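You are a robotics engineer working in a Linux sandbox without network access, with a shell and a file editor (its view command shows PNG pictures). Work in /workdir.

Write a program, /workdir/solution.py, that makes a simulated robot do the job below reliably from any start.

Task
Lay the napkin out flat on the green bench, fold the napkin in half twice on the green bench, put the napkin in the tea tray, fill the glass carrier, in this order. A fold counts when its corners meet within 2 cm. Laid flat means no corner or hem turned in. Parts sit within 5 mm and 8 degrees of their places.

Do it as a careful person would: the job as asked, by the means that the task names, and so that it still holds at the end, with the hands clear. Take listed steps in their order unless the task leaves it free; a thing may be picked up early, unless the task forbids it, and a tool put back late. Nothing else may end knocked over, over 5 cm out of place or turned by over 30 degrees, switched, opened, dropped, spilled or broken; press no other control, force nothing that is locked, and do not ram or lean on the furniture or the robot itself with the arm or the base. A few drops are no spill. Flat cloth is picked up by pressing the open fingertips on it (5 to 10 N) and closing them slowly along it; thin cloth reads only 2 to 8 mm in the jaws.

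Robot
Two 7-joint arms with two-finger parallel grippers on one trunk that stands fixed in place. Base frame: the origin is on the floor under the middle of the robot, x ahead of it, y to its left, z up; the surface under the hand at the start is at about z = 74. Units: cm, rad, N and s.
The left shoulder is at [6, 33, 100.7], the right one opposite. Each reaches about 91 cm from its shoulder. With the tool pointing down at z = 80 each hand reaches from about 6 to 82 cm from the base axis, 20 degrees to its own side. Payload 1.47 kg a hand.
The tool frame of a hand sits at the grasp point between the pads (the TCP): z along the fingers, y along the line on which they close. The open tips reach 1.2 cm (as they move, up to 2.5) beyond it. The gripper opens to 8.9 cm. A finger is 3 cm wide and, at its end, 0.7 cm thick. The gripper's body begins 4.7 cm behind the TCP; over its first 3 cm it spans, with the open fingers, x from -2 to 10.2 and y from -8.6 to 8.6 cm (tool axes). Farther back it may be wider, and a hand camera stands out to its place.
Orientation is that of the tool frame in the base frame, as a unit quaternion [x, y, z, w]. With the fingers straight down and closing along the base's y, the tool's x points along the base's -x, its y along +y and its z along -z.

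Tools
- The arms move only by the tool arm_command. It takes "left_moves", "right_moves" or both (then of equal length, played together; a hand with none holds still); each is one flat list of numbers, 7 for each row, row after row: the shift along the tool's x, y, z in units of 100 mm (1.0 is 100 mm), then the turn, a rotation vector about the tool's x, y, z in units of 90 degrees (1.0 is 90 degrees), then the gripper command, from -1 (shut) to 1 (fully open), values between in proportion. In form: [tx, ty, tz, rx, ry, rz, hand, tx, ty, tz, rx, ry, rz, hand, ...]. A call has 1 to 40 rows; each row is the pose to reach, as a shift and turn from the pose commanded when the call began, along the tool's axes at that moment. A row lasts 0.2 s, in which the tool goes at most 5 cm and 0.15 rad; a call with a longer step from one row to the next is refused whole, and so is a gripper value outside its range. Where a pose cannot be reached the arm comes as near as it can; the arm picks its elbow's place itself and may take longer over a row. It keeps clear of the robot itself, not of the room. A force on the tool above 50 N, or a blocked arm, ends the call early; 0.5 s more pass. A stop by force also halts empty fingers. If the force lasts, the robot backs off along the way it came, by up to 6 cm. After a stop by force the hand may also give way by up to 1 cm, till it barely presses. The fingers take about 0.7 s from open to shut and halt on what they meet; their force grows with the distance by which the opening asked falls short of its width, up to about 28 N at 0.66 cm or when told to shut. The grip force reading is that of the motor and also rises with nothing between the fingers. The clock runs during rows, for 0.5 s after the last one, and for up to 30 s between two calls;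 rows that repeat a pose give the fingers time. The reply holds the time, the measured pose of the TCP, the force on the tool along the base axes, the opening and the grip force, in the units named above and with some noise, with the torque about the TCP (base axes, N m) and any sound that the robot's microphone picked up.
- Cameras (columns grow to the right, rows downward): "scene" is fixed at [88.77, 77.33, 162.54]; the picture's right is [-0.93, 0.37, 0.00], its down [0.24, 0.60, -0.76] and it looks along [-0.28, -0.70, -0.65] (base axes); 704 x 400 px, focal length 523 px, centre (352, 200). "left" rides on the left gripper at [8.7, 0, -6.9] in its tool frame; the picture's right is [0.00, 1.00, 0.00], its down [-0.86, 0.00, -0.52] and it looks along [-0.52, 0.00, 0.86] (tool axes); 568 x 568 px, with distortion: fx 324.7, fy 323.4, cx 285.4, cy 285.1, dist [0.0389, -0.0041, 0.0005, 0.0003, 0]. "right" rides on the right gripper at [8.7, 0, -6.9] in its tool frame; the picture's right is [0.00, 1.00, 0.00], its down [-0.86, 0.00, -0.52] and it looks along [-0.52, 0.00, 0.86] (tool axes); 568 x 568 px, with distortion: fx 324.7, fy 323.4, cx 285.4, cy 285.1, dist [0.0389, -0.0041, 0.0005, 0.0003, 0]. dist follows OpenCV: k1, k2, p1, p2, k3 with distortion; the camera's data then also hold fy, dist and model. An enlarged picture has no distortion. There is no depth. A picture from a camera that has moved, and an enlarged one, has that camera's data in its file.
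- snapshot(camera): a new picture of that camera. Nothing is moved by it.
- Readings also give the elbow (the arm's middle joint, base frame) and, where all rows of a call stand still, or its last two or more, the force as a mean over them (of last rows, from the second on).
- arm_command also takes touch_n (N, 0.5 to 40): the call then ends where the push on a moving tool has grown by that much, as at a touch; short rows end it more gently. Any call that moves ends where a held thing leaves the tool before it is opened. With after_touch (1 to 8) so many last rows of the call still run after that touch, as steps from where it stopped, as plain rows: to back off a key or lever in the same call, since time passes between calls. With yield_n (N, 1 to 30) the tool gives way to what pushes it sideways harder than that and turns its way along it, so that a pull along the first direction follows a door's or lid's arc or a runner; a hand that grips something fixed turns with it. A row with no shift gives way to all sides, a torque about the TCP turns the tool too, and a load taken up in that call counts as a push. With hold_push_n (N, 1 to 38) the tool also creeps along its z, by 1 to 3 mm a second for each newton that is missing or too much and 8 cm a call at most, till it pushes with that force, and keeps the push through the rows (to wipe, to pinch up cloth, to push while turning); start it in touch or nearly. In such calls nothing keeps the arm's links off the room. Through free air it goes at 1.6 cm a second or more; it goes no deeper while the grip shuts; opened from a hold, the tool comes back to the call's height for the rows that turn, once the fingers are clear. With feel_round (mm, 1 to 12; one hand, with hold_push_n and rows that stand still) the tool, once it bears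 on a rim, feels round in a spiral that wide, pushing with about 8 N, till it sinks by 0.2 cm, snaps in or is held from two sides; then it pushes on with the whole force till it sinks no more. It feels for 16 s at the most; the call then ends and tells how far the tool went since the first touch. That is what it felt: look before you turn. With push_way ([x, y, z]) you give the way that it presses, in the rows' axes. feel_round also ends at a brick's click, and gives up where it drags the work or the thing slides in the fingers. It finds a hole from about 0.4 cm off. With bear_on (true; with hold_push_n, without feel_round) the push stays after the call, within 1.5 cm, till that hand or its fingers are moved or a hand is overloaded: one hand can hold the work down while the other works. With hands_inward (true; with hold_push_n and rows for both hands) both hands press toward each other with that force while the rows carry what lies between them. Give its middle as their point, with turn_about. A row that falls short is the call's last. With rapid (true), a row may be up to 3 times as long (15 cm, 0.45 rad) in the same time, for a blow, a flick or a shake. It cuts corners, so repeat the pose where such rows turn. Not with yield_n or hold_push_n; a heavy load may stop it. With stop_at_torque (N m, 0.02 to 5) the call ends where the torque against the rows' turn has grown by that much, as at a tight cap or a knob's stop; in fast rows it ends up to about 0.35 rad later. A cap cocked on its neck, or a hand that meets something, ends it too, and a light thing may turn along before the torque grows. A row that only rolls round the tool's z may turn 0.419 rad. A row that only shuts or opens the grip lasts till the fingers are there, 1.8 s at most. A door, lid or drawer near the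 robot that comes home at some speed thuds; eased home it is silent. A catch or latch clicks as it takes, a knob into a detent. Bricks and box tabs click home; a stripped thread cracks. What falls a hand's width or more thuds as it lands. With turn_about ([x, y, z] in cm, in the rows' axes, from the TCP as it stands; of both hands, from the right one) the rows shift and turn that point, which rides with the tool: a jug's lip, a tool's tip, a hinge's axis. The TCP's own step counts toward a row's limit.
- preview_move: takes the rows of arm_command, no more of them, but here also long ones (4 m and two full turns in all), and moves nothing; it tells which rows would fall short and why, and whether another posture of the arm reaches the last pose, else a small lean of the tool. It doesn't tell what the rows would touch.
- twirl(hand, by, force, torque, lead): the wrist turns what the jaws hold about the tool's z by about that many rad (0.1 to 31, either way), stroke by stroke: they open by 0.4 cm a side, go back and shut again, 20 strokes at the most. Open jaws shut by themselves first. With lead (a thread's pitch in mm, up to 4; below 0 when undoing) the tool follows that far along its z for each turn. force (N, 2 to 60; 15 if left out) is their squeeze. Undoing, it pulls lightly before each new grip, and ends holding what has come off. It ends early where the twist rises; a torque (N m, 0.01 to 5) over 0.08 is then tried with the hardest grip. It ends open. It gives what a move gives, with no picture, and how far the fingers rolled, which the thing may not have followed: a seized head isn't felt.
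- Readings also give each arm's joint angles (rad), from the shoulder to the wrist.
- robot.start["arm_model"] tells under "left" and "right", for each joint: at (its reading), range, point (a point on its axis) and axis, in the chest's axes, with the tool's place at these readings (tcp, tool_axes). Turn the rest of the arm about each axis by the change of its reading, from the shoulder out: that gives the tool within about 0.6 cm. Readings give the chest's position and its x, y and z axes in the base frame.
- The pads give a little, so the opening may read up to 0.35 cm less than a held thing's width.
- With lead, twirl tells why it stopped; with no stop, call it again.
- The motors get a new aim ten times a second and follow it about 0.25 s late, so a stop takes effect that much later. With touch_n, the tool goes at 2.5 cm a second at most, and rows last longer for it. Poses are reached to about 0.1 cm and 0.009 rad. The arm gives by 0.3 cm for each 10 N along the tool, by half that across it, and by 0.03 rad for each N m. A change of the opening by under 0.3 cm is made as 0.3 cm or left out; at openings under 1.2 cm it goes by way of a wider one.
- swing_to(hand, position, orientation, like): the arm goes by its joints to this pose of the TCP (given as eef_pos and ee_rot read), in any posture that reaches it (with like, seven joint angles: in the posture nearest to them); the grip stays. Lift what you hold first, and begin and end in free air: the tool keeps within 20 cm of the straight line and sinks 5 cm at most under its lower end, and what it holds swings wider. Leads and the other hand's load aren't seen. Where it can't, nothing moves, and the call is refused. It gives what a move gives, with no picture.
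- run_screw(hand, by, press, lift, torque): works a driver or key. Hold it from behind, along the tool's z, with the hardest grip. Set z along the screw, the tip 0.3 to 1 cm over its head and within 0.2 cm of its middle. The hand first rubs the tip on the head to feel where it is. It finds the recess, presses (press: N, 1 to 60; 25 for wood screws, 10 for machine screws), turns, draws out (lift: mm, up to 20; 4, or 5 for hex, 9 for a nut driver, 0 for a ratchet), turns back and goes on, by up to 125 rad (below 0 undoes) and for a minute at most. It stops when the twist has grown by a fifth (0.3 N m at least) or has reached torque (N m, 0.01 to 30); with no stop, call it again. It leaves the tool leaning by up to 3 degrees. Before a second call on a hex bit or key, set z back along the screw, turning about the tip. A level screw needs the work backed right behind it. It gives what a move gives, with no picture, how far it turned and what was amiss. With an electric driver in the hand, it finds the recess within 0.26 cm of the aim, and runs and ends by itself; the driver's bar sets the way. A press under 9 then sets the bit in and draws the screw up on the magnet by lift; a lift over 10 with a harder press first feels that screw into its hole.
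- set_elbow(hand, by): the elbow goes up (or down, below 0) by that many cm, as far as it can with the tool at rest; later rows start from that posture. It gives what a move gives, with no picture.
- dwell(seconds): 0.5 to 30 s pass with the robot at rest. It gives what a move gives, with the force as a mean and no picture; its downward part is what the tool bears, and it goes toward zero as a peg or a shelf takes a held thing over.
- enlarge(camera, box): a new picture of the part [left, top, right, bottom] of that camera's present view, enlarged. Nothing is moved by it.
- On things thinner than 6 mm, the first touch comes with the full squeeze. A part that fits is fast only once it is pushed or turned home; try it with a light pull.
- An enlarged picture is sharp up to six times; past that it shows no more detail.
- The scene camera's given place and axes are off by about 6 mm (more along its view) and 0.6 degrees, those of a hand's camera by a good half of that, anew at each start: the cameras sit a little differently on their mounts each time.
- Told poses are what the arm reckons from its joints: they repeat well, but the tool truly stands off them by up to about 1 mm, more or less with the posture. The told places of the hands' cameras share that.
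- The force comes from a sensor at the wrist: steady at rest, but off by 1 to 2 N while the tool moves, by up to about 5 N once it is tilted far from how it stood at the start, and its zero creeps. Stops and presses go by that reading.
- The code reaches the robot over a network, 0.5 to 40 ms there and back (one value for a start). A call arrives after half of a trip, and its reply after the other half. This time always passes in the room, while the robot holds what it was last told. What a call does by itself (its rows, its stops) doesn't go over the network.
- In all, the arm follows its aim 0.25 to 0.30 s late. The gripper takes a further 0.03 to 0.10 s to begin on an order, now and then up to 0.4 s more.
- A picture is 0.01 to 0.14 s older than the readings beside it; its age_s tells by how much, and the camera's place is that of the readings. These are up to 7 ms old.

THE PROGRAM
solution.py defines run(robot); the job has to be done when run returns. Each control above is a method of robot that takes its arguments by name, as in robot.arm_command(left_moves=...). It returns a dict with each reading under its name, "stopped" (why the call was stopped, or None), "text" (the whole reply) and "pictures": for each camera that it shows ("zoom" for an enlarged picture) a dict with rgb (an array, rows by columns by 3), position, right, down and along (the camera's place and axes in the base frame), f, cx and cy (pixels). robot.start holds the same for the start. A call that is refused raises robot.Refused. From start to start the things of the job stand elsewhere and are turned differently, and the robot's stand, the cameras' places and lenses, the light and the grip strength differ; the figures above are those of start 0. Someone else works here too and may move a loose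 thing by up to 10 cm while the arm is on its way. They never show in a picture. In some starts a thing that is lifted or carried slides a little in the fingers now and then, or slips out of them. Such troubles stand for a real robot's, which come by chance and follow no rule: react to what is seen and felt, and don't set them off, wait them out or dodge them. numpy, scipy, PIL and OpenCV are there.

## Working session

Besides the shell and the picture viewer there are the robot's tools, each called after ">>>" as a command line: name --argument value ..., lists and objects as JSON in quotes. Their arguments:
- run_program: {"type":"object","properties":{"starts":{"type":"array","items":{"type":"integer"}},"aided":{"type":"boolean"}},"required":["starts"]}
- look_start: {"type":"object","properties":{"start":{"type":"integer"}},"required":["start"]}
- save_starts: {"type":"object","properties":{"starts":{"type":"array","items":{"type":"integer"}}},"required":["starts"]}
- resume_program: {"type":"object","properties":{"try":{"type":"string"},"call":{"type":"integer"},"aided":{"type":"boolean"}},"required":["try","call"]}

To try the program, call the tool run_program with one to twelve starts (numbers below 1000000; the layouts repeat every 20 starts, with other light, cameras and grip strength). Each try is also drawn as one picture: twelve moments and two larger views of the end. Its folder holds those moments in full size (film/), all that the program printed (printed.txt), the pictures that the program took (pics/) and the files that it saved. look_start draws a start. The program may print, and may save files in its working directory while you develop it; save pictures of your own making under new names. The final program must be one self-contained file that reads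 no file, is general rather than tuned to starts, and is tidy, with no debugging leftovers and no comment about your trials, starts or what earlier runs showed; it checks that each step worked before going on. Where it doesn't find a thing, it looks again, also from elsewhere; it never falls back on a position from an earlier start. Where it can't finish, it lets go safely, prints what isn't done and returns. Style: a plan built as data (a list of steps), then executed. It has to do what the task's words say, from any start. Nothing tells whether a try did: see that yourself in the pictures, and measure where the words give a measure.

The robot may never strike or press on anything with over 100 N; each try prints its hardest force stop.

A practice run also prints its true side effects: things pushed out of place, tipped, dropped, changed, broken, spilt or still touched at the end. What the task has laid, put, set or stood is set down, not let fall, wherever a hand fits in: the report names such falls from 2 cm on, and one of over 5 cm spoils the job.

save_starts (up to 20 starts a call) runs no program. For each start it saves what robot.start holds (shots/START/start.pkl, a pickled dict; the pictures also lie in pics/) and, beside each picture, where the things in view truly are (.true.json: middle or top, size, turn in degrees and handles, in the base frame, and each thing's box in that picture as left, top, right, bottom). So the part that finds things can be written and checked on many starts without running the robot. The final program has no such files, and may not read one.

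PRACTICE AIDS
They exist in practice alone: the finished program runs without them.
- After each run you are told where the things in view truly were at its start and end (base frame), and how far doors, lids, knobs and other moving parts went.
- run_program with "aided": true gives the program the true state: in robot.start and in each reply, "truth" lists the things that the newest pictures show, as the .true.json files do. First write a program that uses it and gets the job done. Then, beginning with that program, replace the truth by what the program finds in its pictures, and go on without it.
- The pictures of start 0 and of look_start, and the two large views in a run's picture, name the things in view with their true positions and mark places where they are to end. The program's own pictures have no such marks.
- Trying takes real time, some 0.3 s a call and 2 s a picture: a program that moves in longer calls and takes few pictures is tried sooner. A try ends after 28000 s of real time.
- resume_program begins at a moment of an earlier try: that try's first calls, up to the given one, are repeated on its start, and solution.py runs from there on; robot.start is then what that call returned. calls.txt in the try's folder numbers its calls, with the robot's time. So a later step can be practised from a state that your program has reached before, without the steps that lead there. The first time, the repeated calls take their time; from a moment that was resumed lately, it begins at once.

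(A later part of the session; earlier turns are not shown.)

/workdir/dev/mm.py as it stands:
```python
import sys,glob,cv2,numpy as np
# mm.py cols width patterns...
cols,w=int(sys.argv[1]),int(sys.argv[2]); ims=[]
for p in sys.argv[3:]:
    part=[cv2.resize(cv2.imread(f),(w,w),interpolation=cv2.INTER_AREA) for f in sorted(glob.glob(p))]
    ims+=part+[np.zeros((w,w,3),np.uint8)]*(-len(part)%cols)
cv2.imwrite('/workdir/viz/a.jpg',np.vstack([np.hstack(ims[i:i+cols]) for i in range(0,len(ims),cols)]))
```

```bash
cd /workdir && cat runs/074_start102/log.txt | cut -c1-260 | awk '$1>425 && $1<470'; echo; cat runs/074_start107/log.txt | cut -c1-260 | awk '$1>315 && $1<362'; grep stock runs/074_start107/log.txt runs/074_start102/log.txt | cut -c1-420 | head -3
```

```text
428 ironed [(76.54, [0., -2.1, 3.4]), (76.48, [0.2, 3.6, 3.7])]
436 seen area 1109 whole True call 228 truth [[34.1, 5.7, 74.1], [34.0, -27.5, 74.1], [67.3, -28.3, 74.1], [64.3, 0.3, 74.4]] 0.99 75.0
436 holds 20.94 6.0 hem {left: ([64.97, 2.93], 0.0, (0, 0), [186., -0., -0.], 96), right: ([67., -28.3], 0.93, (0, 0), [185., -0., -0.], 275)} {left: 186.0, right: 185.99}
447 aim left [0.01 -0.01] []
447 aim right [0.02 -0.16] [0.93]
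452 lifted [0.2, 0.24]
457 taut 24.39 run 35 [0.2, 0.24]
457 hung call 236 truth [[46.2, 5.4, 80.5], [49.1, -26.5, 79.1], [52.2, -26.3, 107.1], [48.3, -1.2, 107.1]] 0.19 108.7
457 MOVED chai glass [33.7, 5.7, 78.4] 20 call 237
460 laid [[62.7, -0.6], [65., -22.9]] call 237 truth [[36.6, 2.8, 79.2], [34.9, -27.0, 74.1], [67.3, -23.1, 74.1], [63.6, -0.4, 74.4]] 0.85 81.5
462 MOVED chai glass [38.3, 4.0, 76.5] 84 call 239
464 ironed [(76.57, [0.3, -1.9, 3.9]), (76.48, [0.5, 3., 3.2])]

327 fold2 call 183 [[46.7, -18.2, 74.2], [47.8, -20.9, 74.2], [49.7, -22.2, 74.1], [49.3, -21.6, 75.1]] 0.29 76.1 pairs [1.23 1.88 5.]
327 frame [40.71 -29.2] 274.61 [19.24 18.42] area 0.30 mid [[41.0, -29.2, 74.4]]
327 UNFOLD stack
335 lifted [0.17]
338 peeled call 189 truth [[46.2, -18.2, 74.1], [47.2, -20.8, 74.1], [49.1, -21.9, 74.1], [40.3, -40.3, 84.0]] 0.29 86.9
338 holds 0.60 0.0 hem {left: ([48.09, -19.34], 1.0, (0, 0), [95., -0., 0.], 725), right: ([43.74, -43.79], 1.0, (0, 0), [185., 0., 0.], 635)} {left: 179.99, right: 179.99}
345 lifted [0.2]
352 taut 28.60 run 34 [0.2, 0.17]
352 hung call 195 truth [[47.0, -13.0, 108.8], [51.5, -10.4, 81.4], [47.0, -40.8, 77.2], [47.3, -41.4, 104.5]] 0.12 109.1
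352 MOVED chai glass [43.7, -10.3, 76.4] 85 call 196
356 laid [[64., -14.2], [63.8, -40.9]] call 196 truth [[62.2, -14.1, 75.7], [46.9, -17.0, 74.1], [33.8, -37.5, 74.5], [61.1, -41.9, 74.0]] 0.82 76.9
356 MOVED chai glass [43.7, -8.3, 76.4] 85 call 197
360 ironed [(76.72, [0.2, -2.9, 2.8]), (76.54, [-0.5, 2.5, 4.4])]
361 EXP {until: 830, shift1: 0.6, shift2: -0.15, hem2: 1.2, dskew: 0, aside3: 1.2, open3: 8.9}
361 rooms [5.82, 2.29, 0.72, 10.77, 11.79]
runs/074_start107/log.txt:18 stock {left: [0.04, -0.01, 0.12, -0.49, -0.09, 0.4], right: [0.08, -0.14, 0.18, -0.17, 0.13, -0.78]} rms 0.09 [41.76 -59.88 -16.61] [49.44 2.12 -8.4] [[28.11, -7.3], [36.33, -7.16], [35.9, 2.89], [27.43, 3.19]] 19.40
runs/074_start107/log.txt:417 stock {left: [-0.07, -0.12, -0.17, -0.13, -0.16, -0.17], right: [-0.03, -0.05, 0.71, -0.2, 0.09, -0.01]} rms 0.01 [42.13 -59.78 -15.86] [49.6 2.05 -8.83] [[28., -7.47], [35.94, 2.95], [27.44, 3.31]] 19.70
runs/074_start107/log.txt:421 stock {left: [0.01, -0.28, -0.15, 0.18, -0.01, -0.27], right: [-0.04, -0.06, 0.67, -0.19, 0.08, -0.]} rms 0.02 [42.13 -59.79 -15.86] [49.6 1.98 -9.1] [[27.98, -7.45], [35.95, 2.93], [27.44, 3.31]] 19.68
```

```bash
cd /workdir && grep stock runs/074_start102/log.txt | cut -c1-420 | head -2; grep -n "rooms\|MOVED" runs/074_start102/log.txt runs/074_start107/log.txt| cut -c1-200 | head -30; grep -n "^8[0-3] \|^23[5-7] " runs/074_start102/moves.txt | cut -c1-330;  grep -n "^19[3-7] " runs/074_start107/moves.txt | cut -c1-330; ls runs/074_start102/ | tr '\n' ' '; ls runs/074_start107/ | tr '\n' ' '
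```

```text
17 stock {left: [0.38, 0.19, -0.65, -0.58, 0.3, -0.11], right: [0.21, 0.17, -0.31, 0.06, 0.13, -0.05]} rms 0.04 [44.8 -46.65 22.31] [56.89 14.53 4.85] [[32.32, 6.32], [43.52, 7.28], [43.93, 18.72], [34.14, 17.17]] 24.50
580 stock {left: [0.18, 0.07, -0.73, -0.24, -0.11, -0.09], right: [0.31, 0.09, -0.19, 0.01, -0.03, 0.13]} rms 0.03 [44.84 -46.58 22.49] [56.9 14.6 4.73] [[43.7, 8.05], [43.91, 18.75], [34.1, 17.15]] 24.59
runs/074_start102/log.txt:4:17 rooms [3.42, 1.58, 1.35, 12.69, 12.17]
runs/074_start102/log.txt:48:147 MOVED chai glass [32.2, 6.9, 78.2] 8 call 83
runs/074_start102/log.txt:132:457 MOVED chai glass [33.7, 5.7, 78.4] 20 call 237
runs/074_start102/log.txt:134:462 MOVED chai glass [38.3, 4.0, 76.5] 84 call 239
runs/074_start102/log.txt:145:510 MOVED chai glass [43.7, 8.0, 78.0] 0 call 263
runs/074_start107/log.txt:6:18 rooms [5.82, 2.29, 0.72, 10.77, 11.79]
runs/074_start107/log.txt:95:352 MOVED chai glass [43.7, -10.3, 76.4] 85 call 196
runs/074_start107/log.txt:97:356 MOVED chai glass [43.7, -8.3, 76.4] 85 call 197
runs/074_start107/log.txt:100:361 rooms [5.82, 2.29, 0.72, 10.77, 11.79]
runs/074_start107/log.txt:152:718 rooms [6.84, 3.32, 10.11, 11.76, 1.26]
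62:80 141.6 real 611 l [ 46.2  -0.2 109.  186.2   0.3  -0.4] w0.16 F[0.4, -1.8, 0.3] J[47  9 -9 86  2 85 45] r [ 51.5 -28.7 108.9  98.5  -0.2   0.1] w0.2 F[-0.4, 2.2, -0.2] J[ 64  -7 -54 101  -6  83  92] stopped in row 4 (left hand): the force on the tool changed by as much as was asked; the commanded pose now lies on the row's 
63:81 146.2 real 633 l [ 32.9  -5.4  77.2 186.   -7.1  -0.5] w0.16 F[0.2, 0.2, 1.1] J[ 56  21  -2 125  11  39  50] r [ 38.5 -32.7  77.2  98.1   0.2   0.2] w0.2 F[-0.3, 1.2, 2.0] J[ 62  -5 -64 159 -10  24  90] 
64:82 147.0 real 636 l [ 32.9  -5.4  76.8 186.   -7.   -0.5] w0.16 F[-0.4, 0.6, 3.3] J[ 55  21  -2 125  11  38  50] r [ 38.6 -32.6  76.7  98.2   0.2   0. ] w0.2 F[-0.7, 1.1, 4.4] J[ 64  -2 -65 159  -5  22  86] 
65:83 149.2 real 646 l [ 32.7  -2.1  76.7 185.9  -7.   -0.5] w3.8 F[0.2, -1.8, 3.5] J[ 54  18  -3 131  11  36  48] r [ 35.2 -33.1  76.6  98.3   0.7  -0.1] w3.8 F[0.8, 1.9, 4.4] J[ 52 -11 -59 165 -25  22  99] 
188:235 455.6 real 1565 l [ 47.5  -2.  109.8 186.1  -0.1   0.2] w0.2 F[0.3, 0.3, -0.2] J[30 15 12 77 -3 89 48] r [ 50.  -24.7 110.  186.3  -0.1  -0.1] w0.24 F[0.3, 0.0, 0.0] J[ 16  -6  -5 101  -1  84   5] 
189:236 456.8 real 1570 l [ 47.4  -1.3 110.  186.1   0.1   0. ] w0.2 F[0.4, -1.2, 0.2] J[29 13 12 79 -3 88 48] r [ 50.1 -25.6 110.  186.2  -0.1  -0. ] w0.24 F[-0.1, 1.8, -0.2] J[ 15  -6  -5 102  -1  84   4] stopped in row 2 (right hand): the force on the tool changed by as much as was asked; the commanded pose now lies on the ro
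190:237 460.4 real 1586 l [ 62.7  -0.6  77.  186.1  -0.    0.2] w0.2 F[0.1, 0.5, 0.4] J[25 51  8 75 -7 55 41] r [ 65.  -22.9  77.2 186.   -0.1  -0. ] w0.24 F[0.5, 0.5, 0.8] J[12 39 -3 96  3 46  2] 
159:193 345.3 real 1107 l [ 44.4 -21.1  78.5  94.8  -0.    0.2] w0.2 F[0.6, 0.4, -0.2] J[ 60  51  -8  73   8  57 -34] 
160:194 349.7 real 1133 l [ 48.4 -17.2 110.2 179.7   9.  -10.7] w0.2 F[0.1, -0.5, -0.3] J[ 65  29 -24  62  13  77  43] r [ 48.7 -37.7 110.  180.   -0.1  -0.2] w0.17 F[0.1, 0.2, 0.1] J[  2  -9  -7 105  -1  84  -5] 
161:195 352.4 real 1148 l [ 48.4 -12.9 110.2 179.4   9.  -11. ] w0.2 F[-0.3, -2.6, 0.1] J[ 65  20 -24  75  10  73  41] r [ 48.8 -42.  110.  180.    0.   -0.1] w0.17 F[0.2, 2.5, 0.0] J[  0  -8 -10 103  -1  84 -10] stopped in row 6 (right hand): the force on the tool changed by as much as was asked; the commanded pose now lies on 
162:196 356.0 real 1174 l [ 63.3 -14.2  77.2 180.5  14.1   0.2] w0.2 F[0.0, -0.3, -0.2] J[ 53  65 -22  55  12  52  39] r [ 63.8 -40.9  77.1 180.   -0.1  -0.2] w0.17 F[-0.1, 0.4, 0.6] J[ -1  36  -8 100   7  44 -12] 
163:197 356.8 real 1178 l [ 63.4 -14.2  76.9 180.5  14.1   0.2] w0.2 F[0.2, -0.3, 0.1] J[ 53  66 -22  55  13  52  39] r [ 63.9 -40.9  76.7 180.   -0.1  -0.2] w0.17 F[-0.2, 0.4, 0.8] J[ -1  37  -8 100   7  43 -12] 
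calls.txt d01_top.jpg d02_aim.jpg d03_top.jpg d04_top.jpg d05_aim.jpg d06_top.jpg d07_top.jpg d08_top.jpg d09_top.jpg d10_aim.jpg d11_top.jpg d12_aim.jpg d13_top.jpg d14_top.jpg d15_aim.jpg d16_aim.jpg d17_top.jpg d18_aim.jpg d19_aim.jpg d20_top.jpg d21_aim.jpg d22_aim.jpg d23_top.jpg d24_aim.jpg d25_aim.jpg d26_top.jpg d27_aim.jpg d28_aim.jpg d29_top.jpg d30_aim.jpg d31_aim.jpg d32_top.jpg d33_aim.jpg d34_aim.jpg d35_top.jpg d36_aim.jpg d37_aim.jpg d38_top.jpg d39_aim.jpg d40_aim.jpg d41_top.jpg d42_top.jpg d43_aim.jpg d44_aim.jpg d45_top.jpg film film.png log.txt moves.txt pics printed.txt solution.py calls.txt d01_top.jpg d02_aim.jpg d03_top.jpg d04_aim.jpg d05_top.jpg d06_aim.jpg d07_aim.jpg d08_top.jpg d09_aim.jpg d10_top.jpg d11_top.jpg d12_aim.jpg d13_aim.jpg d14_top.jpg d15_aim.jpg d16_aim.jpg d17_top.jpg d18_top.jpg d19_top.jpg d20_both.jpg d21_both.jpg d22_both.jpg d23_both.jpg d24_fold1.jpg d25_both.jpg d26_both.jpg d27_fold2.jpg d28_top.jpg d29_top.jpg d30_aim.jpg d31_aim.jpg d32_top.jpg d33_aim.jpg d34_aim.jpg d35_top.jpg d36_top.jpg d37_aim.jpg d38_top.jpg d39_top.jpg d40_aim.jpg d41_top.jpg film film.png log.txt moves.txt pics printed.txt solution.py views01_strip.pkl views02_stack.pkl 
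```

```bash
cd /workdir && grep -h "carrying" runs/*/log.txt | awk '{print $3}' | sort | uniq -c; grep -l "carrying" runs/*/log.txt | wc -l; grep -h "slip" runs/*/log.txt | cut -d' ' -f2- | sort | uniq -c; grep -h "lowered" runs/*/log.txt | awk '{print $3}' | sort -n | tr '\n' ' '; grep -h rooms runs/074*/log.txt | awk '$1<30'
```

```text
      9 5.31
     10 5.32
     14 5.36
      2 5.38
      4 5.39
     14 5.4
     10 5.41
      2 5.43
     15 5.44
      8 5.45
      2 5.48
13
      2 FAIL the napkin slipped from the fingers or caught on something
0.58 0.60 0.60 0.60 0.62 0.63 0.63 0.64 0.64 0.64 0.64 0.64 0.66 0.66 0.66 0.67 0.67 0.68 0.68 0.69 0.69 0.69 0.70 0.70 0.70 0.71 0.71 0.72 0.72 0.73 0.74 0.74 0.74 0.75 0.76 0.77 0.77 0.79 0.80 0.83 2.17 14.56 17 rooms [3.42, 1.58, 1.35, 12.69, 12.17]
22 rooms [4.94, 6.15, 6.22, 14.03, 15.25]
18 rooms [2.15, 4.68, 2.93, 11.37, 14.02]
18 rooms [5.82, 2.29, 0.72, 10.77, 11.79]
18 rooms [1.15, 1.27, 1.56, 10.58, 9.23]
15 rooms [1.98, 1.77, 2.19, 11.65, 13.04]
16 rooms [4.48, 3.41, 5.39, 12.14, 16.05]
```

View /workdir/start0/pics/000_scene.png

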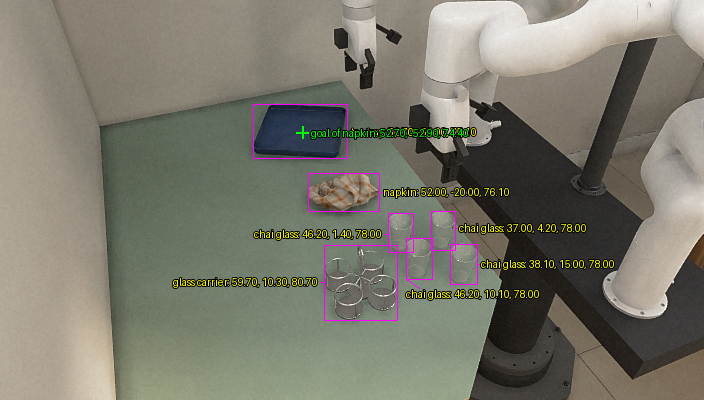

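```bash
cd /workdir && grep -n "UNFOLD\|FAIL\|MOVED" runs/074_start105/log.txt | cut -c1-160 | head -20; L=$(grep -n "UNFOLD strip" runs/074_start105/log.txt | tail -1 | cut -d: -f1); sed -n "$((L-3)),$((L+24))p" runs/074_start105/log.txt | cut -c1-330
```

```text
40:156 UNFOLD strip
52:184 MOVED chai glass [48.1, 23.8, 78.0] 0 call 111
53:187 MOVED chai glass [48.7, 24.3, 78.0] 0 call 113
66:200 FAIL a glass or the carrier has been moved
404:742 FAIL the napkin was not found
484:838 FAIL the napkin did not come to lie flat
144 landed call 83 [[48.5, 2.2, 74.7], [47.1, -31.9, 74.1], [48.0, -33.7, 74.1], [49.6, 0.1, 74.2]] 0.51 75.7 pairs [2.01 2.42 35.91]
156 fold1 call 92 [[48.5, 2.2, 74.7], [47.1, -31.9, 74.1], [47.8, -33.7, 74.1], [49.7, 0.1, 74.2]] 0.52 75.4 pairs [1.93 2.47 35.91]
156 frame [41.44 -16.14] 178.21 [17.41 33.7] area 0.50 mid [[41.0, -15.9, 74.2]]
156 UNFOLD strip
156 holds 0.19 0.0 hem {left: ([49.77, -0.1], 1.0, (0, 0), [179., -0., 0.], 809), right: ([48.36, -33.93], 1.0, (0, 0), [179., -0., 0.], 629)} {left: 179.99, right: 179.99}
165 lifted [0.04, 0.0]
165 EXP {until: 830, shift1: 0.6, shift2: 0.1, hem2: 1.2, dskew: -0.6, aside3: 3.0, open3: 8.3}
165 rooms [4.94, 6.15, 6.22, 14.03, 15.25]
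172 seen area 28 whole False call 101 truth [[36.2, 36.8, 73.6], [30.5, 17.6, 74.1], [42.2, 22.9, 74.1], [38.0, 38.0, 100.2]] 0.24 100.2
175 seen area 389 whole False call 103 truth [[36.2, 36.8, 73.6], [30.5, 17.6, 74.1], [42.2, 22.9, 74.1], [38.0, 38.0, 100.2]] 0.24 100.2
175 holds 30.95 None any {right: ([42.18, 23.11], 0.93, (0, 0), [91., -0., 0.], 1)} None
175 no route 0.59 1.0
177 seen area 395 whole False call 105 truth [[36.2, 36.8, 73.6], [30.5, 17.6, 74.1], [42.2, 22.9, 74.1], [38.0, 38.0, 100.3]] 0.24 100.3
178 seen area 375 whole False call 107 truth [[36.2, 36.8, 73.6], [30.5, 17.6, 74.1], [42.2, 22.9, 74.1], [38.0, 38.0, 100.2]] 0.24 100.2
178 holds 35.12 None any {left: ([42.09, 23.02], 0.91, (0, 0), [91., 0., -7.], 1)} None
184 MOVED chai glass [48.1, 23.8, 78.0] 0 call 111
187 MOVED chai glass [48.7, 24.3, 78.0] 0 call 113
189 no route -0.74 1.0
192 strays [[48.64, 24.38]] [32.34 27.52]
195 no route -1.04 1.0
196 seen area 60 whole True call 119 truth [[32.1, 36.2, 0.4], [29.3, 43.8, 0.3], [14.3, 25.9, 0.3], [19.9, 14.0, 1.6]] 0.38 7.0
196 holds 47.79 None any {right: ([26.66, 26.22], 0.0, (0, 0), [136., -0., 0.], 226)} None
196 no route -2.71 0.78
196 no route -0.05 0.78
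198 strays [[48.77, 24.41]] [27.15 27.75]
198 no route -1.90 1.0
198 no route 0.63 1.0
198 no route -1.69 1.0
```

```bash
cd /workdir && grep -h "stock\|rooms\|weaves\|runway\|FAIL\|FLAT" runs/074_start114/log.txt | cut -c1-400 | head -12; grep -h '!!' runs/074_start1{02,03,06,07,08,11,13,14,17,19,20}/log.txt | cut -c1-330 | head -30
```

```text
15 stock {left: [-0.45, -0.13, 0.14, 0.08, 0.29, -0.27], right: [-0.12, 0.49, -0.21, 0.14, -0.1, 0.62]} rms 0.02 [44.06 -59.78 14.29] [52.46 -0.79 -15.02] [[36.93, -5.5], [29.42, -7.06], [39.27, 4.38], [30.05, 5.39]] 19.63
15 rooms [1.98, 1.77, 2.19, 11.65, 13.04]
148 FLAT 0 [[34.5, -14.7, 74.1], [33.5, -48.1, 74.1], [65.4, -48.6, 74.6], [68.0, -14.9, 74.1]]
154 weaves [(100, [2.89, 0.46], [51.77, -31.96]), (100, [2.89, 0.46], [51.58, -32.])]
154 FAIL there is no room for the first fold
154 rooms [1.98, 1.77, 2.19, 11.65, 13.04]
181 FLAT 0 [[34.4, -15.1, 74.1], [33.9, -48.6, 74.1], [66.4, -48.9, 74.6], [67.8, -15.1, 74.1]]
187 weaves [(100, [2.89, 0.46], [51.68, -32.45]), (100, [2.89, 0.46], [51.9, -32.35])]
187 FAIL there is no room for the first fold
187 rooms [1.98, 1.77, 2.19, 11.65, 13.04]
215 FLAT 0 [[33.8, -15.2, 74.1], [34.2, -48.7, 74.1], [66.7, -48.4, 74.6], [67.4, -14.6, 74.1]]
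221 weaves [(100, [2.89, 0.46], [51.85, -32.11]), (100, [2.89, 0.46], [51.54, -32.21])]
86 !! left hand out of reach, approached as far as the arm can: row 6 (row 6: the arm would meet the other arm; short by 1.1 cm and 0.14 rad) [40.39 -15.65 81.98 238.58 0. 0. 3.2]
87 !! left hand out of reach, approached as far as the arm can: row 1 (row 1: the arm would meet the other arm; short by 2.0 cm and 0.26 rad) [40.39 -15.65 81.98 238.58 0. 0. 3.2]
91 !! left hand out of reach, approached as far as the arm can: row 7 (row 7: the arm would meet the other arm; short by 2.4 cm and 0.27 rad) [40.42 -15.65 81.98 239.31 0. 0. 3.2]
92 !! left hand out of reach, approached as far as the arm can: row 1 (row 1: the arm would meet the other arm; short by 2.7 cm and 0.29 rad) [40.42 -15.65 81.98 239.31 0. 0. 3.2]
98 !! left hand out of reach, approached as far as the arm can: row 7 (row 7: the arm would meet the other arm; short by 2.9 cm and 0.34 rad) [40.42 -15.61 81.98 238.83 0. 0. 3.2]
99 !! left hand out of reach, approached as far as the arm can: row 1 (row 1: the arm would meet the other arm; short by 2.7 cm and 0.31 rad) [40.42 -15.61 81.98 238.83 0. 0. 3.2]
41 !! left hand out of reach, approached as far as the arm can: row 1 (row 1: joint 1 at its end (1 is at the shoulder); short by 6.6 cm and 0.33 rad) [49. -21.26 109.34 90. -0. -22. 8.9]
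606 !! stopped in row 11 (left hand): the held thing left the tool; the commanded pose is now the [63.29 -16.55 77.34 180. 21. -0. 0.] [61.25 -45.22 77.15 269.9 0. 0. 0.]
720 !! left hand out of reach, approached as far as the arm can: row 6 (row 6: the arm would meet the other arm; short by 3.2 cm and 0.10 rad) [48.58 -16.43 110.14 0. 9.14 -10.61 0.] [49.02 -41.98 109.97 180. 0. 0. 0.]
724 !! left hand out of reach, approached as far as the arm can: row 2 (row 2: the arm would meet the other arm; short by 7.1 cm and 0.0 rad) [35.82 -36.86 94. 85.77 6.23 -23.68 3.]
300 !! stopped in row 1 (right hand): the held thing left the tool; the commanded pose is now the [35.18 -26.95 77.71 -0.35 28.24 -0.09 1.8] [50.86 -26.94 77.41 179.54 -0. -0.34 1.8]
376 !! left hand out of reach, approached as far as the arm can: row 8 (row 8: the arm would meet the other arm; short by 1.9 cm and 0.01 rad) [35.32 -34.3 82.16 168.55 27.44 -5.56 3.2] [63.5 -42.9 81.98 256.19 0. 0. 3.2]
377 !! left hand out of reach, approached as far as the arm can: row 1 (row 1: the arm would meet the other arm; short by 1.8 cm and 0.01 rad) [35.32 -34.3 82.16 168.55 27.44 -5.56 3.2] [63.5 -42.9 81.98 256.19 0. 0. 3.2]
744 !! stopped in row 16 (left hand): the held thing left the tool; the commanded pose is now the [34.66 -17.62 77.15 174. 0. 0. 0.] [32.71 -36.12 77.15 174. 0. 0. 0.]
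124 !! stopped in row 2 (left hand): the held thing left the tool; the commanded pose is now the [44.2 -18.01 79.12 228.77 0.26 -0.01 0.]
137 !! left hand out of reach, approached as far as the arm can: row 2 (row 2: the arm would meet the other arm; short by 7.4 cm and 0.0 rad) [44.8 -18.81 94. 233.23 -0.15 0.05 0.]
632 !! stopped in row 2 (left hand): the held thing left the tool; the commanded pose is now the [34.67 -6.75 79.26 184.13 6.97 0.6 0.] [36.06 -32.59 79.05 191.36 0.23 0.02 0.]
608 !! stopped in row 2 (left hand): the held thing left the tool; the commanded pose is now the [63.69 -1.34 79.1 168.41 0.57 -0.06 0.] [63.64 -26.46 79.11 183.32 0.11 0. 0.]
266 !! stopped in row 2 (left hand): the held thing left the tool; the commanded pose is now the [36.89 -15.16 79.07 84.57 0.14 -0.49 0.] [34.66 -42.31 79.1 181.49 0.11 0. 0.]
593 !! left hand out of reach, approached as far as the arm can: row 2 (row 2: the arm is stretched; short by 6.0 cm and 0.05 rad) [35.25 -25.88 80.55 31.48 0. 0. 0.]
165 !! stopped in row 2 (left hand): the held thing left the tool; the commanded pose is now the [35.08 -4.74 94. 90.16 0.08 0.08 0.]
178 !! stopped in row 2 (left hand): the held thing left the tool; the commanded pose is now the [38.68 -3.53 79.11 96.97 -0.24 -0.1 0.] [34.63 -31.69 79.13 185.96 0. 0. 0.]
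```

```bash
cd /workdir && grep -n "tray now\|MOVED" runs/074_start114/log.txt | cut -c1-200 | head; sed -n 1,4p runs/074_start114/log.txt | cut -c1-300; ls runs/074_start114/ | grep both | head -3; python3 dev/mm.py 3 500 'runs/074_start114/d01_top.jpg' "runs/074_start114/$(ls runs/074_start114/ | grep both | head -1)" 'runs/074_start114/film/*11*'
```

```text
0 scene [43.41 -31.85] [43.41 -61.85] [52.25 -3.07]
15 stock {left: [-0.45, -0.13, 0.14, 0.08, 0.29, -0.27], right: [-0.12, 0.49, -0.21, 0.14, -0.1, 0.62]} rms 0.02 [44.06 -59.78 14.29] [52.46 -0.79 -15.02] [[36.93, -5.5], [29.42, -7.06], [39.27, 4.38], [30.05, 5.39]] 19.63
15 EXP {until: 830, shift1: 0.3, shift2: 0.35, hem2: 1.2, dskew: -0.6, aside3: 3.0, open3: 8.3}
15 rooms [1.98, 1.77, 2.19, 11.65, 13.04]
d10_both.jpg
d11_both.jpg
d14_both.jpg
```

View /workdir/viz/a.jpg

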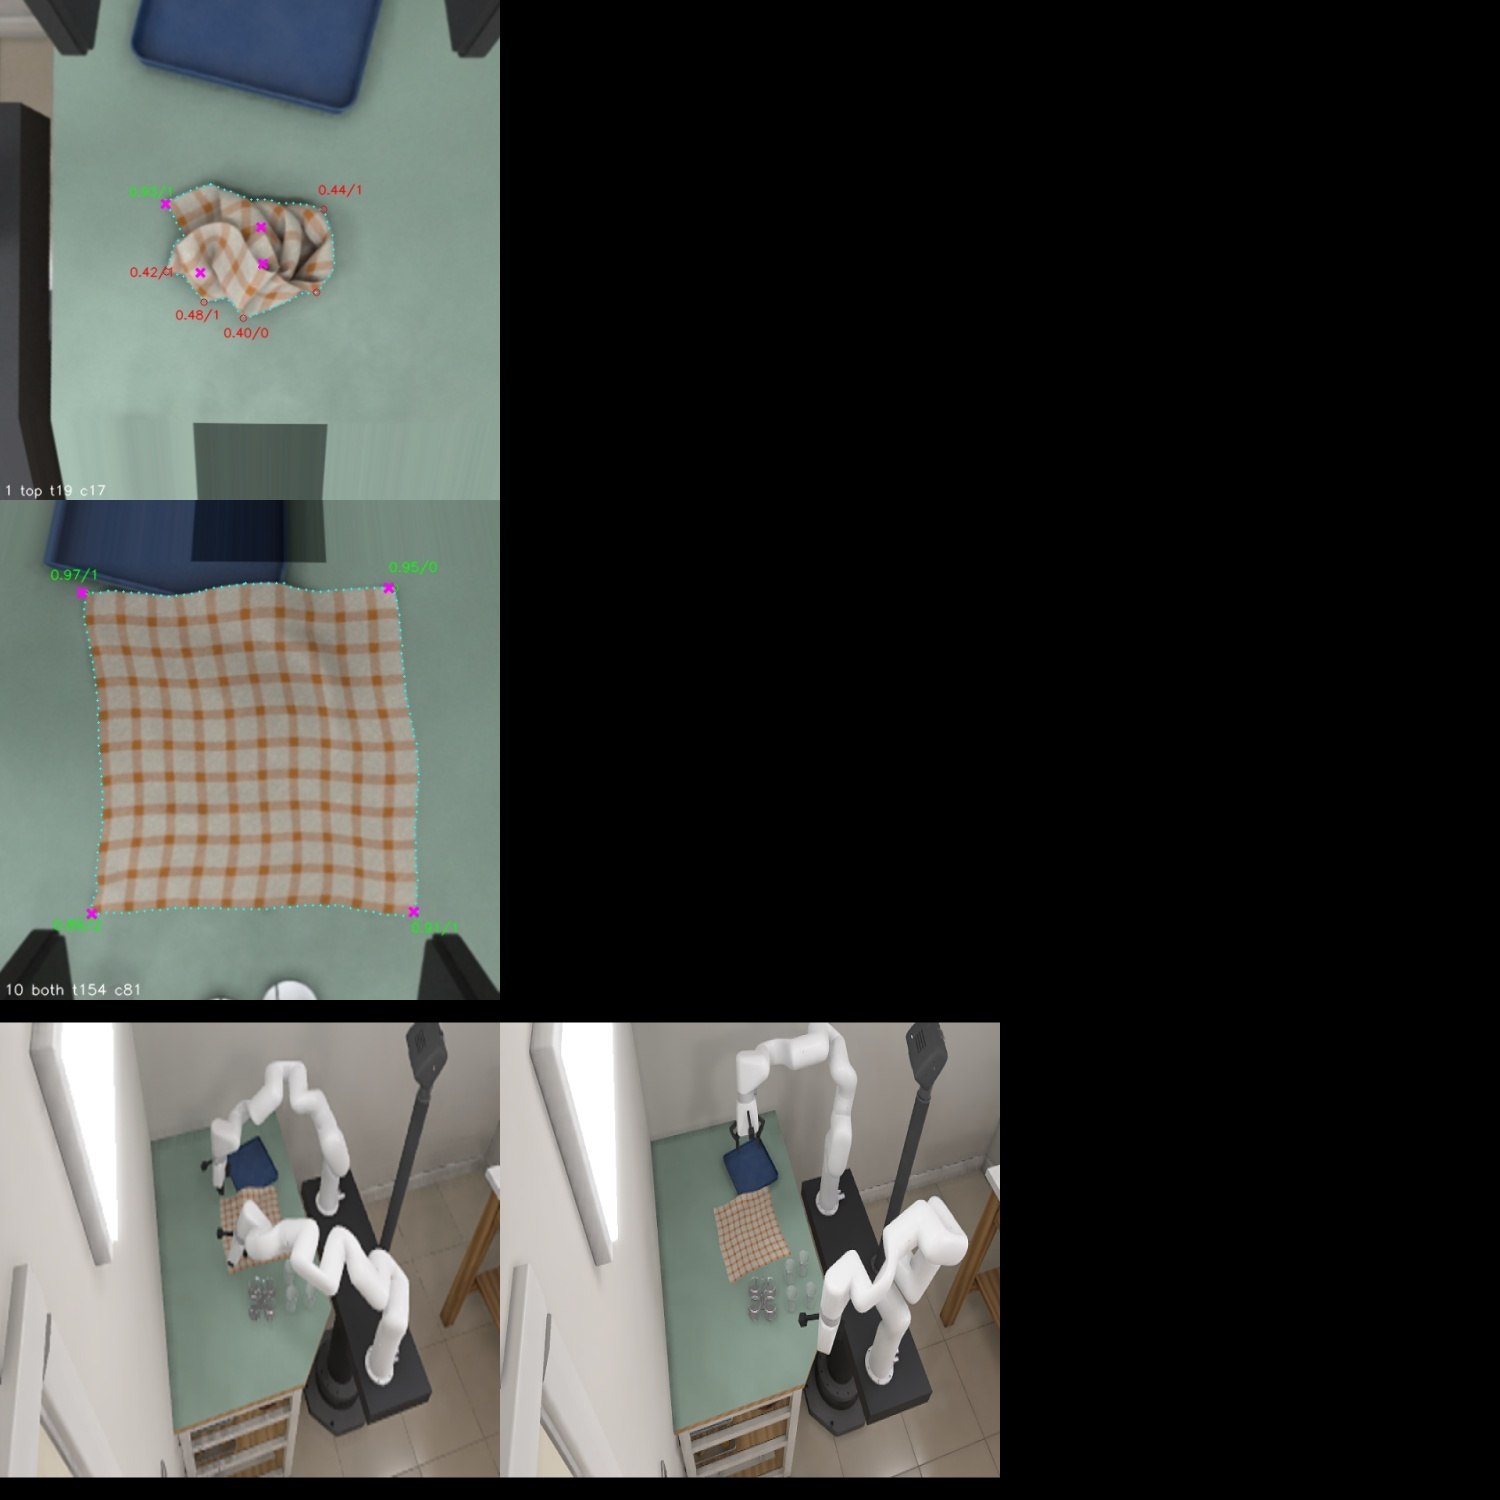

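```bash
cd /workdir && for s in 111 108 119; do echo == $s; grep -h "seen area\|weave \|holds\|skew\|DONE\|UNFOLD\|FAIL\|stroke " runs/074_start$s/log.txt | sed -e 's/call [0-9]* truth \[\[.*\]\]//' -e 's/{left: (\[\([^]]*\)\], \([0-9.]*\),.*right: (\[\([^]]*\)\], \([0-9.]*\),.*/L \1 \2 R \3 \4/' | cut -c1-110 | awk '{printf "%s | ", $0} /holds|DONE/{print ""}' | cut -c1-420; done
```

```text
== 111
18 EXP {until: 830, shift1: 0.3, shift2: 0.1, hem2: 1.2, dskew: 0, aside3: 1.2, open3: 8.9} | 26 seen area 203 whole True  0.17 81.2 | 26 holds 30.59 None any {right: ([42.31, -25.17], 0.93, (0, 1), [65., 0., 0.], 155)} None | 
42 seen area 662 whole False  0.57 78.8 | 42 holds 24.50 180.0 any L 69.5, -1.24 0.9 R 31.82, -28.16 0.93 | 
58 seen area 677 whole True  0.59 78.8 | 58 holds 23.35 0.0 any L 71.36, -5.75 0.92 R 35.05, -31.84 0.93 | 
90 seen area 550 whole False  0.48 76.6 | 90 holds 25.74 0.0 any L 62.36, -2.65 0.0 R 67.14, -36.86 0.93 | 
117 seen area 526 whole False  0.46 76.5 | 117 holds 6.79 180.0 hem L 40.31, -16.53 0.93 R 66.86, -35.25 0.93 | 
127 seen area 524 whole True  0.45 76.5 | 127 holds 14.25 180.0 hem L 40.9, -17.79 0.88 R 66.87, -35.26 0.93 | 
140 seen area 527 whole True  0.45 76.6 | 140 holds 21.26 180.0 hem L 40.94, -18.32 0.8 R 66.87, -35.26 0.93 | 
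171 seen area 1066 whole True  0.92 77.1 | 171 holds 9.69 180.0 hem L 32.33, -4.39 0.55 R 31.15, -36.35 0.93 | 
200 seen area 1062 whole True  0.94 75.4 | 200 holds 9.58 0.0 hem L 60.76, -3.13 0.0 R 65.15, -32.89 0.93 | 
233 seen area 1012 whole True  0.89 76.2 | 233 holds 11.57 180.0 hem L 36.74, 0.04 0.68 R 33.27, -29.08 0.9 | 
265 seen area 926 whole True  0.82 76.7 | 265 holds 5.94 0.0 hem L 32.56, 0.75 0.89 R 64.02, -4.96 0.9 | 
299 seen area 832 whole True  0.73 77.5 | 299 holds 7.48 180.0 hem L 67.54, -4.78 0.85 R 36.03, -9.06 0.92 | 
330 seen area 1065 whole True  0.93 76.4 | 330 holds 8.94 0.0 hem L 61.88, -3.69 0.0 R 64.96, -35.03 0.94 | 
359 seen area 1038 whole True  0.91 76.2 | 359 stroke {right: ([-1.69, -1.44], [150., -0., 0.])} | 366 stroke {right: ([0.45, -0.88], [150., -0., 0.])} | 378 seen area 1062 whole True  0.93 76.4 | 378 holds 9.26 0.0 hem L 66.78, -0.53 0.59 R 65.9, -32.58 0.94 | 
414 seen area 1086 whole True  0.97 75.1 | 414 stroke {left: ([-1.66, 0.58], [60., 3.5, 6.06]), right: ([-2.51, -0.81], [150., -0., 0.])} | 423 stroke {left: ([0.64, 1.19], [150., -0., 0.]), right: ([0.5, -0.82], [150., -0., 0.])} | 437 seen area 1106 whole True  0.97 75.1 | 437 weave 100 area 0.98 corners [0.02 -0.08 0.37 1.27] hems [0.32 0.27 0.82 0.36] | 437 holds 8.20 180.0 hem L 33.85, 0.92 0.82 R 32.57, -32.27 
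452 seen area 1078 whole False  0.94 77.1 | 452 holds 13.70 180.0 hem L 34.29, 0.55 0.82 R 32.69, -32.37 0.92 | 
482 seen area 1104 whole True  0.97 75.1 | 482 stroke {left: ([1.67, 1.03], [180., -0., 0.]), right: ([1.04, -0.79], [150., -0., 0.])} | 492 stroke {left: ([-0.72, 0.05], [90., 0., 0.]), right: ([-0.41, -0.26], [150., -0., 0.])} | 505 seen area 1115 whole True  0.99 74.7 | 505 weave 100 area 0.99 corners [0.12 -0.18 0.22 1.27] hems [0.32 0.38 0.49 0.38] | 505 holds 6.12 0.0 hem L 65.75, -0.36 0.7 R 67.11, -33.24 0.91
535 seen area 1079 whole True  0.96 75.9 | 535 stroke {left: ([-1.81, -0.03], [90., 0., 0.]), right: ([-2.42, -0.51], [150., -0., 0.])} | 544 stroke {left: ([1.09, 1.52], [150., -0., 0.]), right: ([0.71, -1.01], [150., -0., 0.])} | 561 seen area 1111 whole True  0.98 75.5 | 561 weave 100 area 0.98 corners [-0.51 -0.15 0.26 1.14] hems [0.3 0.33 1.17 0.23] | 561 holds 7.00 180.0 hem L 32.96, -0.88 0.94 R 33.35, -34.66 
573 seen area 1085 whole True  0.94 77.3 | 573 holds 7.36 0.0 hem L 33.31, -1.11 0.94 R 65.71, -2.19 0.67 | 
599 seen area 1108 whole True  0.98 75.2 | 599 stroke {left: ([-2.19, 0.47], [90., 0., 0.]), right: ([-1.62, 0.27], [150., -0., 0.])} | 606 stroke {right: ([1.67, -1.81], [150., -0., 0.])} | 623 seen area 1112 whole True  0.98 75.1 | 623 weave 100 area 0.99 corners [-0.23 -0.09 1.43 -0.57] hems [0.32 0.49 1.05 0.25] | 623 holds 5.75 180.0 hem L 32.64, -2.77 0.91 R 35.15, -36.58 0.91 | 
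635 seen area 1076 whole False  0.94 77.9 | 635 holds 13.04 0.0 hem L 66.32, -0.43 0.94 R 67.58, -34.04 0.53 | 
647 seen area 1103 whole True  0.97 75.0 | 647 stroke {left: ([-1.79, 0.83], [150., -0., 0.]), right: ([-1.37, -0.13], [150., -0., 0.])} | 655 stroke {left: ([0.04, 0.07], [90., 0., 0.]), right: ([1.73, -0.89], [150., -0., 0.])} | 673 seen area 1103 whole True  0.97 75.1 | 673 weave 100 area 0.98 corners [-0.07 -0.01 1.37 0.04] hems [0.33 0.48 0.81 0.27] | 673 holds 3.63 180.0 hem L 31.21, -5.16 0.93 R 35.9, -38.32 0
703 seen area 1099 whole True  0.96 76.8 | 703 stroke {left: ([1.12, -0.11], [90., 0., 0.]), right: ([2.1, -0.71], [150., -0., 0.])} | 712 stroke {left: ([-1.24, 0.97], [150., -0., 0.]), right: ([-0.38, -0.11], [150., -0., 0.])} | 726 seen area 1089 whole True  0.96 77.2 | 726 weave 100 area 0.97 corners [-0.11 -0.15 1.68 -0.51] hems [0.3 0.38 0.55 0.29] | 726 holds 5.89 0.0 hem L 68.37, -3.28 0.95 R 68.36, -37. 0.52
740 seen area 1071 whole True  0.92 77.5 | 740 holds 11.29 180.0 hem L 36.04, -6.35 0.91 R 36.85, -38.99 0.96 | 
752 seen area 1086 whole True  0.95 77.1 | 752 stroke {left: ([-3.88, 0.87], [150., -0., 0.]), right: ([-3.68, -0.37], [120., -0., 0.])} | 762 stroke {left: ([0.39, -0.18], [150., -0., 0.]), right: ([1.72, -0.51], [120., -0., 0.])} | 778 seen area 1098 whole True  0.96 76.8 | 778 weave 100 area 0.97 corners [-0.17 0.09 1.45 -0.55] hems [0.37 0.44 0.53 0.34] | 778 holds 5.99 180.0 hem L 66.14, -3.8 0.91 R 32.67, -6.72
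792 seen area 262 whole False  0.92 77.5 | 792 holds 11.40 0.0 hem L 57.58, -21.25 0.82 R 32.78, -6.65 0.94 | 
823 seen area 588 whole True  0.52 78.2 | 823 holds 27.07 180.0 any L 48.5, -0.01 0.75 R 65.04, -33.49 0.9 | 
854 seen area 470 whole True  0.41 79.2 | 854 FAIL the napkin did not come to lie flat | 
== 108
52 EXP {until: 830, shift1: 0.3, shift2: 0.35, hem2: 1.2, dskew: -0.6, aside3: 3.0, open3: 8.9} | 59 seen area 200 whole True  0.17 81.2 | 59 holds 30.61 None any {right: ([32.36, -25.51], 0.92, (0, 1), [65., 0., 0.], 155)} None | 
74 seen area 630 whole False  0.55 79.0 | 74 holds 14.76 0.0 hem L 68.56, -10.65 0.93 R 62.31, -33.74 0.95 | 
89 seen area 639 whole True  0.57 77.9 | 89 holds 9.64 0.0 hem L 68.47, -10.83 0.92 R 62.29, -34.08 0.94 | 
122 seen area 1048 whole True  0.92 76.5 | 122 stroke {right: ([-1.56, -1.16], [150., -0., 0.])} | 131 stroke {left: ([3.97, 1.55], [150., -0., 0.]), right: ([-0.35, 0.22], [150., -0., 0.])} | 147 seen area 1123 whole True  0.98 75.2 | 147 weave 100 area 1.00 corners [-0.52 -0.51 -0.15 1.3] hems [0.4 0.36 0.21 0.66] | 147 holds 6.78 0.0 hem L 67.91, -2.29 0.67 R 66.21, -35.53 0.91 | 
184 seen area 1096 whole True  0.96 75.3 | 184 holds 10.35 0.0 hem L 67.21, -2.41 0.0 R 67.76, -33.9 0.91 | 
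221 seen area 1120 whole True  0.98 75.4 | 221 stroke {right: ([-2.17, -0.72], [150., -0., 0.])} | 229 stroke {left: ([0.82, 0.85], [150., -0., 0.]), right: ([-0.21, -0.], [150., -0., 0.])} | 246 seen area 1137 whole True  1.0 75.3 | 246 weave 100 area 1.01 corners [0.07 -0.37 -0.13 1.44] hems [0.29 0.35 0.22 0.38] | 246 holds 10.12 0.0 hem L 67.56, -3.32 0.64 R 65.5, -36.62 0.94 | 
284 seen area 1087 whole True  0.95 76.1 | 284 stroke {right: ([-3.34, -0.85], [150., -0., 0.])} | 291 stroke {left: ([1.58, 3.07], [150., -0., 0.]), right: ([-0.26, -1.76], [150., -0., 0.])} | 308 seen area 1114 whole True  0.98 75.2 | 308 weave 100 area 0.99 corners [-0.53 -0.48 -0.02 1.32] hems [0.29 0.33 0.37 0.28] | 308 holds 12.63 0.0 hem L 67.13, -4.78 0.0 R 64.89, -37.76 0.93 | 
343 seen area 1088 whole True  0.95 75.5 | 343 stroke {right: ([-3.8, -0.3], [150., -0., 0.])} | 352 stroke {left: ([0.53, 1.43], [150., 6.06, -3.5]), right: ([0.27, -0.83], [150., -0., 0.])} | 367 seen area 1123 whole True  0.99 75.4 | 367 weave 100 area 1.00 corners [0.14 -0.52 -0.18 1.31] hems [0.29 0.35 0.46 0.32] | 367 holds 13.12 0.0 hem L 68.33, -5.93 0.49 R 64.93, -38.16 0.95 | 
403 seen area 1095 whole True  0.96 75.3 | 403 stroke {right: ([-2.83, -0.58], [150., -0., 0.])} | 411 stroke {left: ([0.85, 1.9], [150., -0., 0.]), right: ([0.04, -1.3], [150., -0., 0.])} | 427 seen area 1140 whole True  1.0 75.2 | 427 weave 100 area 1.01 corners [0.12 0.14 0.2 1.15] hems [0.29 0.32 0.23 0.75] | 427 holds 14.69 0.0 hem L 67.32, -4.53 0.5 R 64.94, -37.07 0.92 | 
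464 seen area 1085 whole True  0.95 75.5 | 464 stroke {right: ([-3.47, -0.24], [150., -0., 0.])} | 472 stroke {left: ([0.73, 0.95], [150., -0., 0.]), right: ([1.26, -0.51], [150., -0., 0.])} | 490 seen area 1130 whole True  0.99 75.2 | 490 weave 100 area 1.00 corners [-0.48 -0.44 -0.31 1.27] hems [0.28 0.3 0.41 0.56] | 490 holds 16.12 0.0 hem L 67.86, -5.16 0.56 R 65.5, -38.17 0.92 | 
528 seen area 1088 whole True  0.95 75.6 | 528 stroke {right: ([-3., -0.48], [150., -0., 0.])} | 536 stroke {left: ([1.34, 1.68], [150., -0., 0.]), right: ([0.02, -0.94], [150., -0., 0.])} | 552 seen area 1135 whole True  0.99 75.4 | 552 weave 100 area 1.01 corners [0.1 0.17 0.21 1.14] hems [0.38 0.37 0.6 0.65] | 552 holds 18.05 0.0 hem L 68.17, -4.67 0.51 R 65.07, -37.25 0.91 | 
589 seen area 1085 whole False  0.95 76.5 | 592 seen area 1099 whole True  0.95 76.5 | 592 stroke {left: ([-5.12, -0.16], [90., 0., 0.])} | 600 stroke {left: ([1.24, 1.55], [150., 6.06, -3.5]), right: ([-0.03, -0.61], [150., -0., 0.])} | 618 seen area 1101 whole True  0.95 75.4 | 618 weave 100 area 0.98 corners [-0.53 -0.5 0.67 0.94] hems [0.4 0.33 0.22 0.42] | 618 skew 0.27 wanted -1.6 | 618 stroke {left: ([0.7, 0.8
673 UNFOLD strip | 673 holds 1.69 0.0 hem L 47.28, -0.75 1.0 R 49.81, -33.56 1.0 | 
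694 EXP {until: 830, shift1: 0.6, shift2: -0.15, hem2: 1.2, dskew: -0.6, aside3: 3.0, open3: 8.3} | 702 seen area 1084 whole True  0.95 75.5 | 702 holds 7.65 0.0 hem L 32.85, -2.91 0.93 R 66.94, -4.38 0.59 | 
731 seen area 1090 whole True  0.94 75.6 | 731 holds 12.18 0.0 hem L 34.51, -3.99 0.0 R 67.76, -3.24 0.88 | 
750 seen area 1080 whole True  0.94 75.7 | 750 holds 11.67 0.0 hem L 67.97, -3.21 0.84 R 66.47, -34.65 0.0 | 
782 seen area 1080 whole True  0.94 75.6 | 782 holds 6.99 0.0 hem L 68.45, -5.25 0.91 R 67.06, -37.22 0.63 | 
812 seen area 1082 whole True  0.94 75.7 | 812 holds 12.03 180.0 hem L 66.56, -3.81 0.88 R 32.46, -5.63 0.9 | 
843 seen area 1100 whole True  0.96 75.2 | 843 FAIL the napkin did not come to lie flat | 
== 119
16 EXP {until: 830, shift1: 0.6, shift2: -0.15, hem2: 1.2, dskew: 0.6, aside3: 3.0, open3: 8.3} | 20 seen area 199 whole True  0.17 81.2 | 20 holds 30.68 None any {right: ([37.55, -35.33], 0.92, (0, 1), [65., 0., 0.], 155)} None | 
38 seen area 419 whole False  0.39 79.0 | 38 holds 13.69 180.0 hem L 45.03, -27.25 0.94 R 31.03, -43.36 0.92 | 
67 seen area 1091 whole True  0.97 74.9 | 67 holds 5.94 180.0 hem L 31.79, -15.36 0.9 R 30.31, -47.83 0.93 | 
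100 seen area 1094 whole True  0.98 75.3 | 100 holds 7.91 0.0 hem L 64.96, -17.9 0.0 R 62.97, -50.49 0.94 | 
128 seen area 1102 whole True  0.98 75.2 | 128 holds 7.55 180.0 hem L 33.05, -13.1 0.82 R 32.84, -46.67 0.94 | 
139 seen area 1106 whole True  0.96 77.6 | 139 holds 12.57 180.0 hem L 33.19, -13.43 0.93 R 33.01, -46.57 0.94 | 
168 seen area 1087 whole True  0.97 75.3 | 168 holds 6.49 180.0 hem L 32.59, -15.98 0.81 R 31.38, -48.37 0.94 | 
198 seen area 1097 whole True  0.98 75.1 | 198 holds 7.00 180.0 hem L 30.77, -14.89 0.92 R 31.33, -47.89 0.91 | 
228 seen area 1096 whole True  0.97 75.1 | 228 holds 7.80 0.0 hem L 63.52, -16.55 0.0 R 63.33, -49.33 0.94 | 
256 seen area 1096 whole True  0.98 74.8 | 256 holds 6.52 180.0 hem L 33.14, -12.86 0.91 R 32.98, -46.26 0.92 | 
269 seen area 1083 whole False  0.95 77.6 | 269 holds 12.79 180.0 hem L 33.05, -46.08 0.92 R 65.56, -48.03 0.91 | 
280 seen area 1090 whole True  0.97 74.7 | 280 stroke {left: ([-1.07, 0.31], [120., -0., 0.]), right: ([-1.8, -0.68], [150., -0., 0.])} | 289 stroke {left: ([0.75, 1.21], [150., 18.19, -10.5]), right: ([0.43, -0.78], [150., -0., 0.])} | 304 seen area 1101 whole True  0.98 74.6 | 304 weave 100 area 0.98 corners [-0.43 -0.12 -0. 2.01] hems [0.36 0.3 0.33 0.38] | 304 holds 7.51 180.0 hem L 32.31, -46.53 0.95 R 65.94, -4
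334 seen area 1061 whole True  0.94 75.4 | 334 holds 6.92 180.0 hem L 31.22, -15.68 0.91 R 32.52, -48.2 0.79 | 
364 seen area 1070 whole True  0.96 75.6 | 364 holds 7.26 0.0 hem L 63.96, -14.25 0.96 R 62.91, -46.92 0.0 | 
392 seen area 1055 whole True  0.94 76.1 | 392 holds 7.10 180.0 hem L 65.92, -17.69 0.95 R 32.67, -20.72 0.93 | 
423 seen area 1077 whole True  0.96 75.8 | 423 holds 7.75 0.0 hem L 61.94, -15.24 0.0 R 64.35, -48.59 0.94 | 
453 seen area 1094 whole True  0.97 75.0 | 453 holds 6.27 180.0 hem L 33.07, -12.87 0.91 R 33.04, -46.51 0.94 | 
481 seen area 1072 whole True  0.95 75.9 | 481 holds 8.99 180.0 hem L 32.97, -17.75 0.61 R 31.53, -49.11 0.93 | 
510 seen area 1051 whole True  0.94 75.3 | 510 stroke {left: ([3.75, 1.17], [150., 12.12, -7.]), right: ([2.67, -0.93], [150., -0., 0.])} | 519 stroke {left: ([-2.01, 1.06], [150., -0., 0.]), right: ([-0.65, -1.13], [150., -0., 0.])} | 535 seen area 1096 whole True  0.98 75.1 | 535 weave 100 area 0.97 corners [0.09 -0.11 0.19 1.75] hems [0.38 0.35 0.62 0.33] | 535 holds 7.76 0.0 hem L 64.3, -14.4 0.0 R 65.74, -46.78 
564 seen area 1091 whole True  0.97 74.9 | 564 holds 7.78 180.0 hem L 33.03, -45.98 0.93 R 65.78, -47.97 0.92 | 
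605 seen area 177 whole False  0.16 80.2 | 608 seen area 179 whole True  0.16 80.2 | 608 holds 47.02 None any {right: ([53.23, -21.55], 0.0, (0, 0), [195., -0., -0.], 105)} None | 
625 seen area 289 whole False  0.24 80.3 | 625 holds 31.61 180.0 any L 50.13, -27.64 0.88 R 30.86, -46.39 0.0 | 
649 seen area 391 whole True  0.35 77.9 | 649 holds 25.99 0.0 any L 33.17, -16.8 0.88 R 51.66, -38.79 0.7 | 
675 seen area 530 whole True  0.48 77.7 | 675 holds 25.28 0.0 any L 66.25, -16.48 0.88 R 65.36, -47.26 0.49 | 
702 seen area 591 whole False  0.53 78.9 | 702 holds 23.49 0.0 any L 65.99, -17.03 0.88 R 64.71, -50.71 0.0 | 
712 seen area 611 whole True  0.55 78.9 | 712 holds 24.44 0.0 any L 65.62, -16.22 0.95 R 65.03, -50.89 0.36 | 
739 seen area 606 whole True  0.55 78.4 | 739 holds 21.51 0.0 any L 65.62, -15.83 0.95 R 63.09, -51.71 0.83 | 
764 seen area 383 whole False  0.35 77.5 | 764 holds 5.07 0.0 hem L 65.29, -13.19 0.95 R 66.93, -48.6 0.81 | 
799 seen area 486 whole True  0.44 78.1 | 799 holds 29.26 180.0 any L 62.01, -10.68 0.0 R 42.84, -32.03 0.84 | 
831 seen area 903 whole False  0.8 76.4 | 831 FAIL the napkin did not come to lie flat | 
```

```bash
cd /workdir && ls runs/074_start108 | grep -c aim; python3 dev/mm.py 6 300 'runs/074_start108/d0[3-9]_*.jpg' 'runs/074_start108/d1*_*.jpg' 'runs/074_start108/d2[0-6]_*.jpg'
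```

```text
29
```

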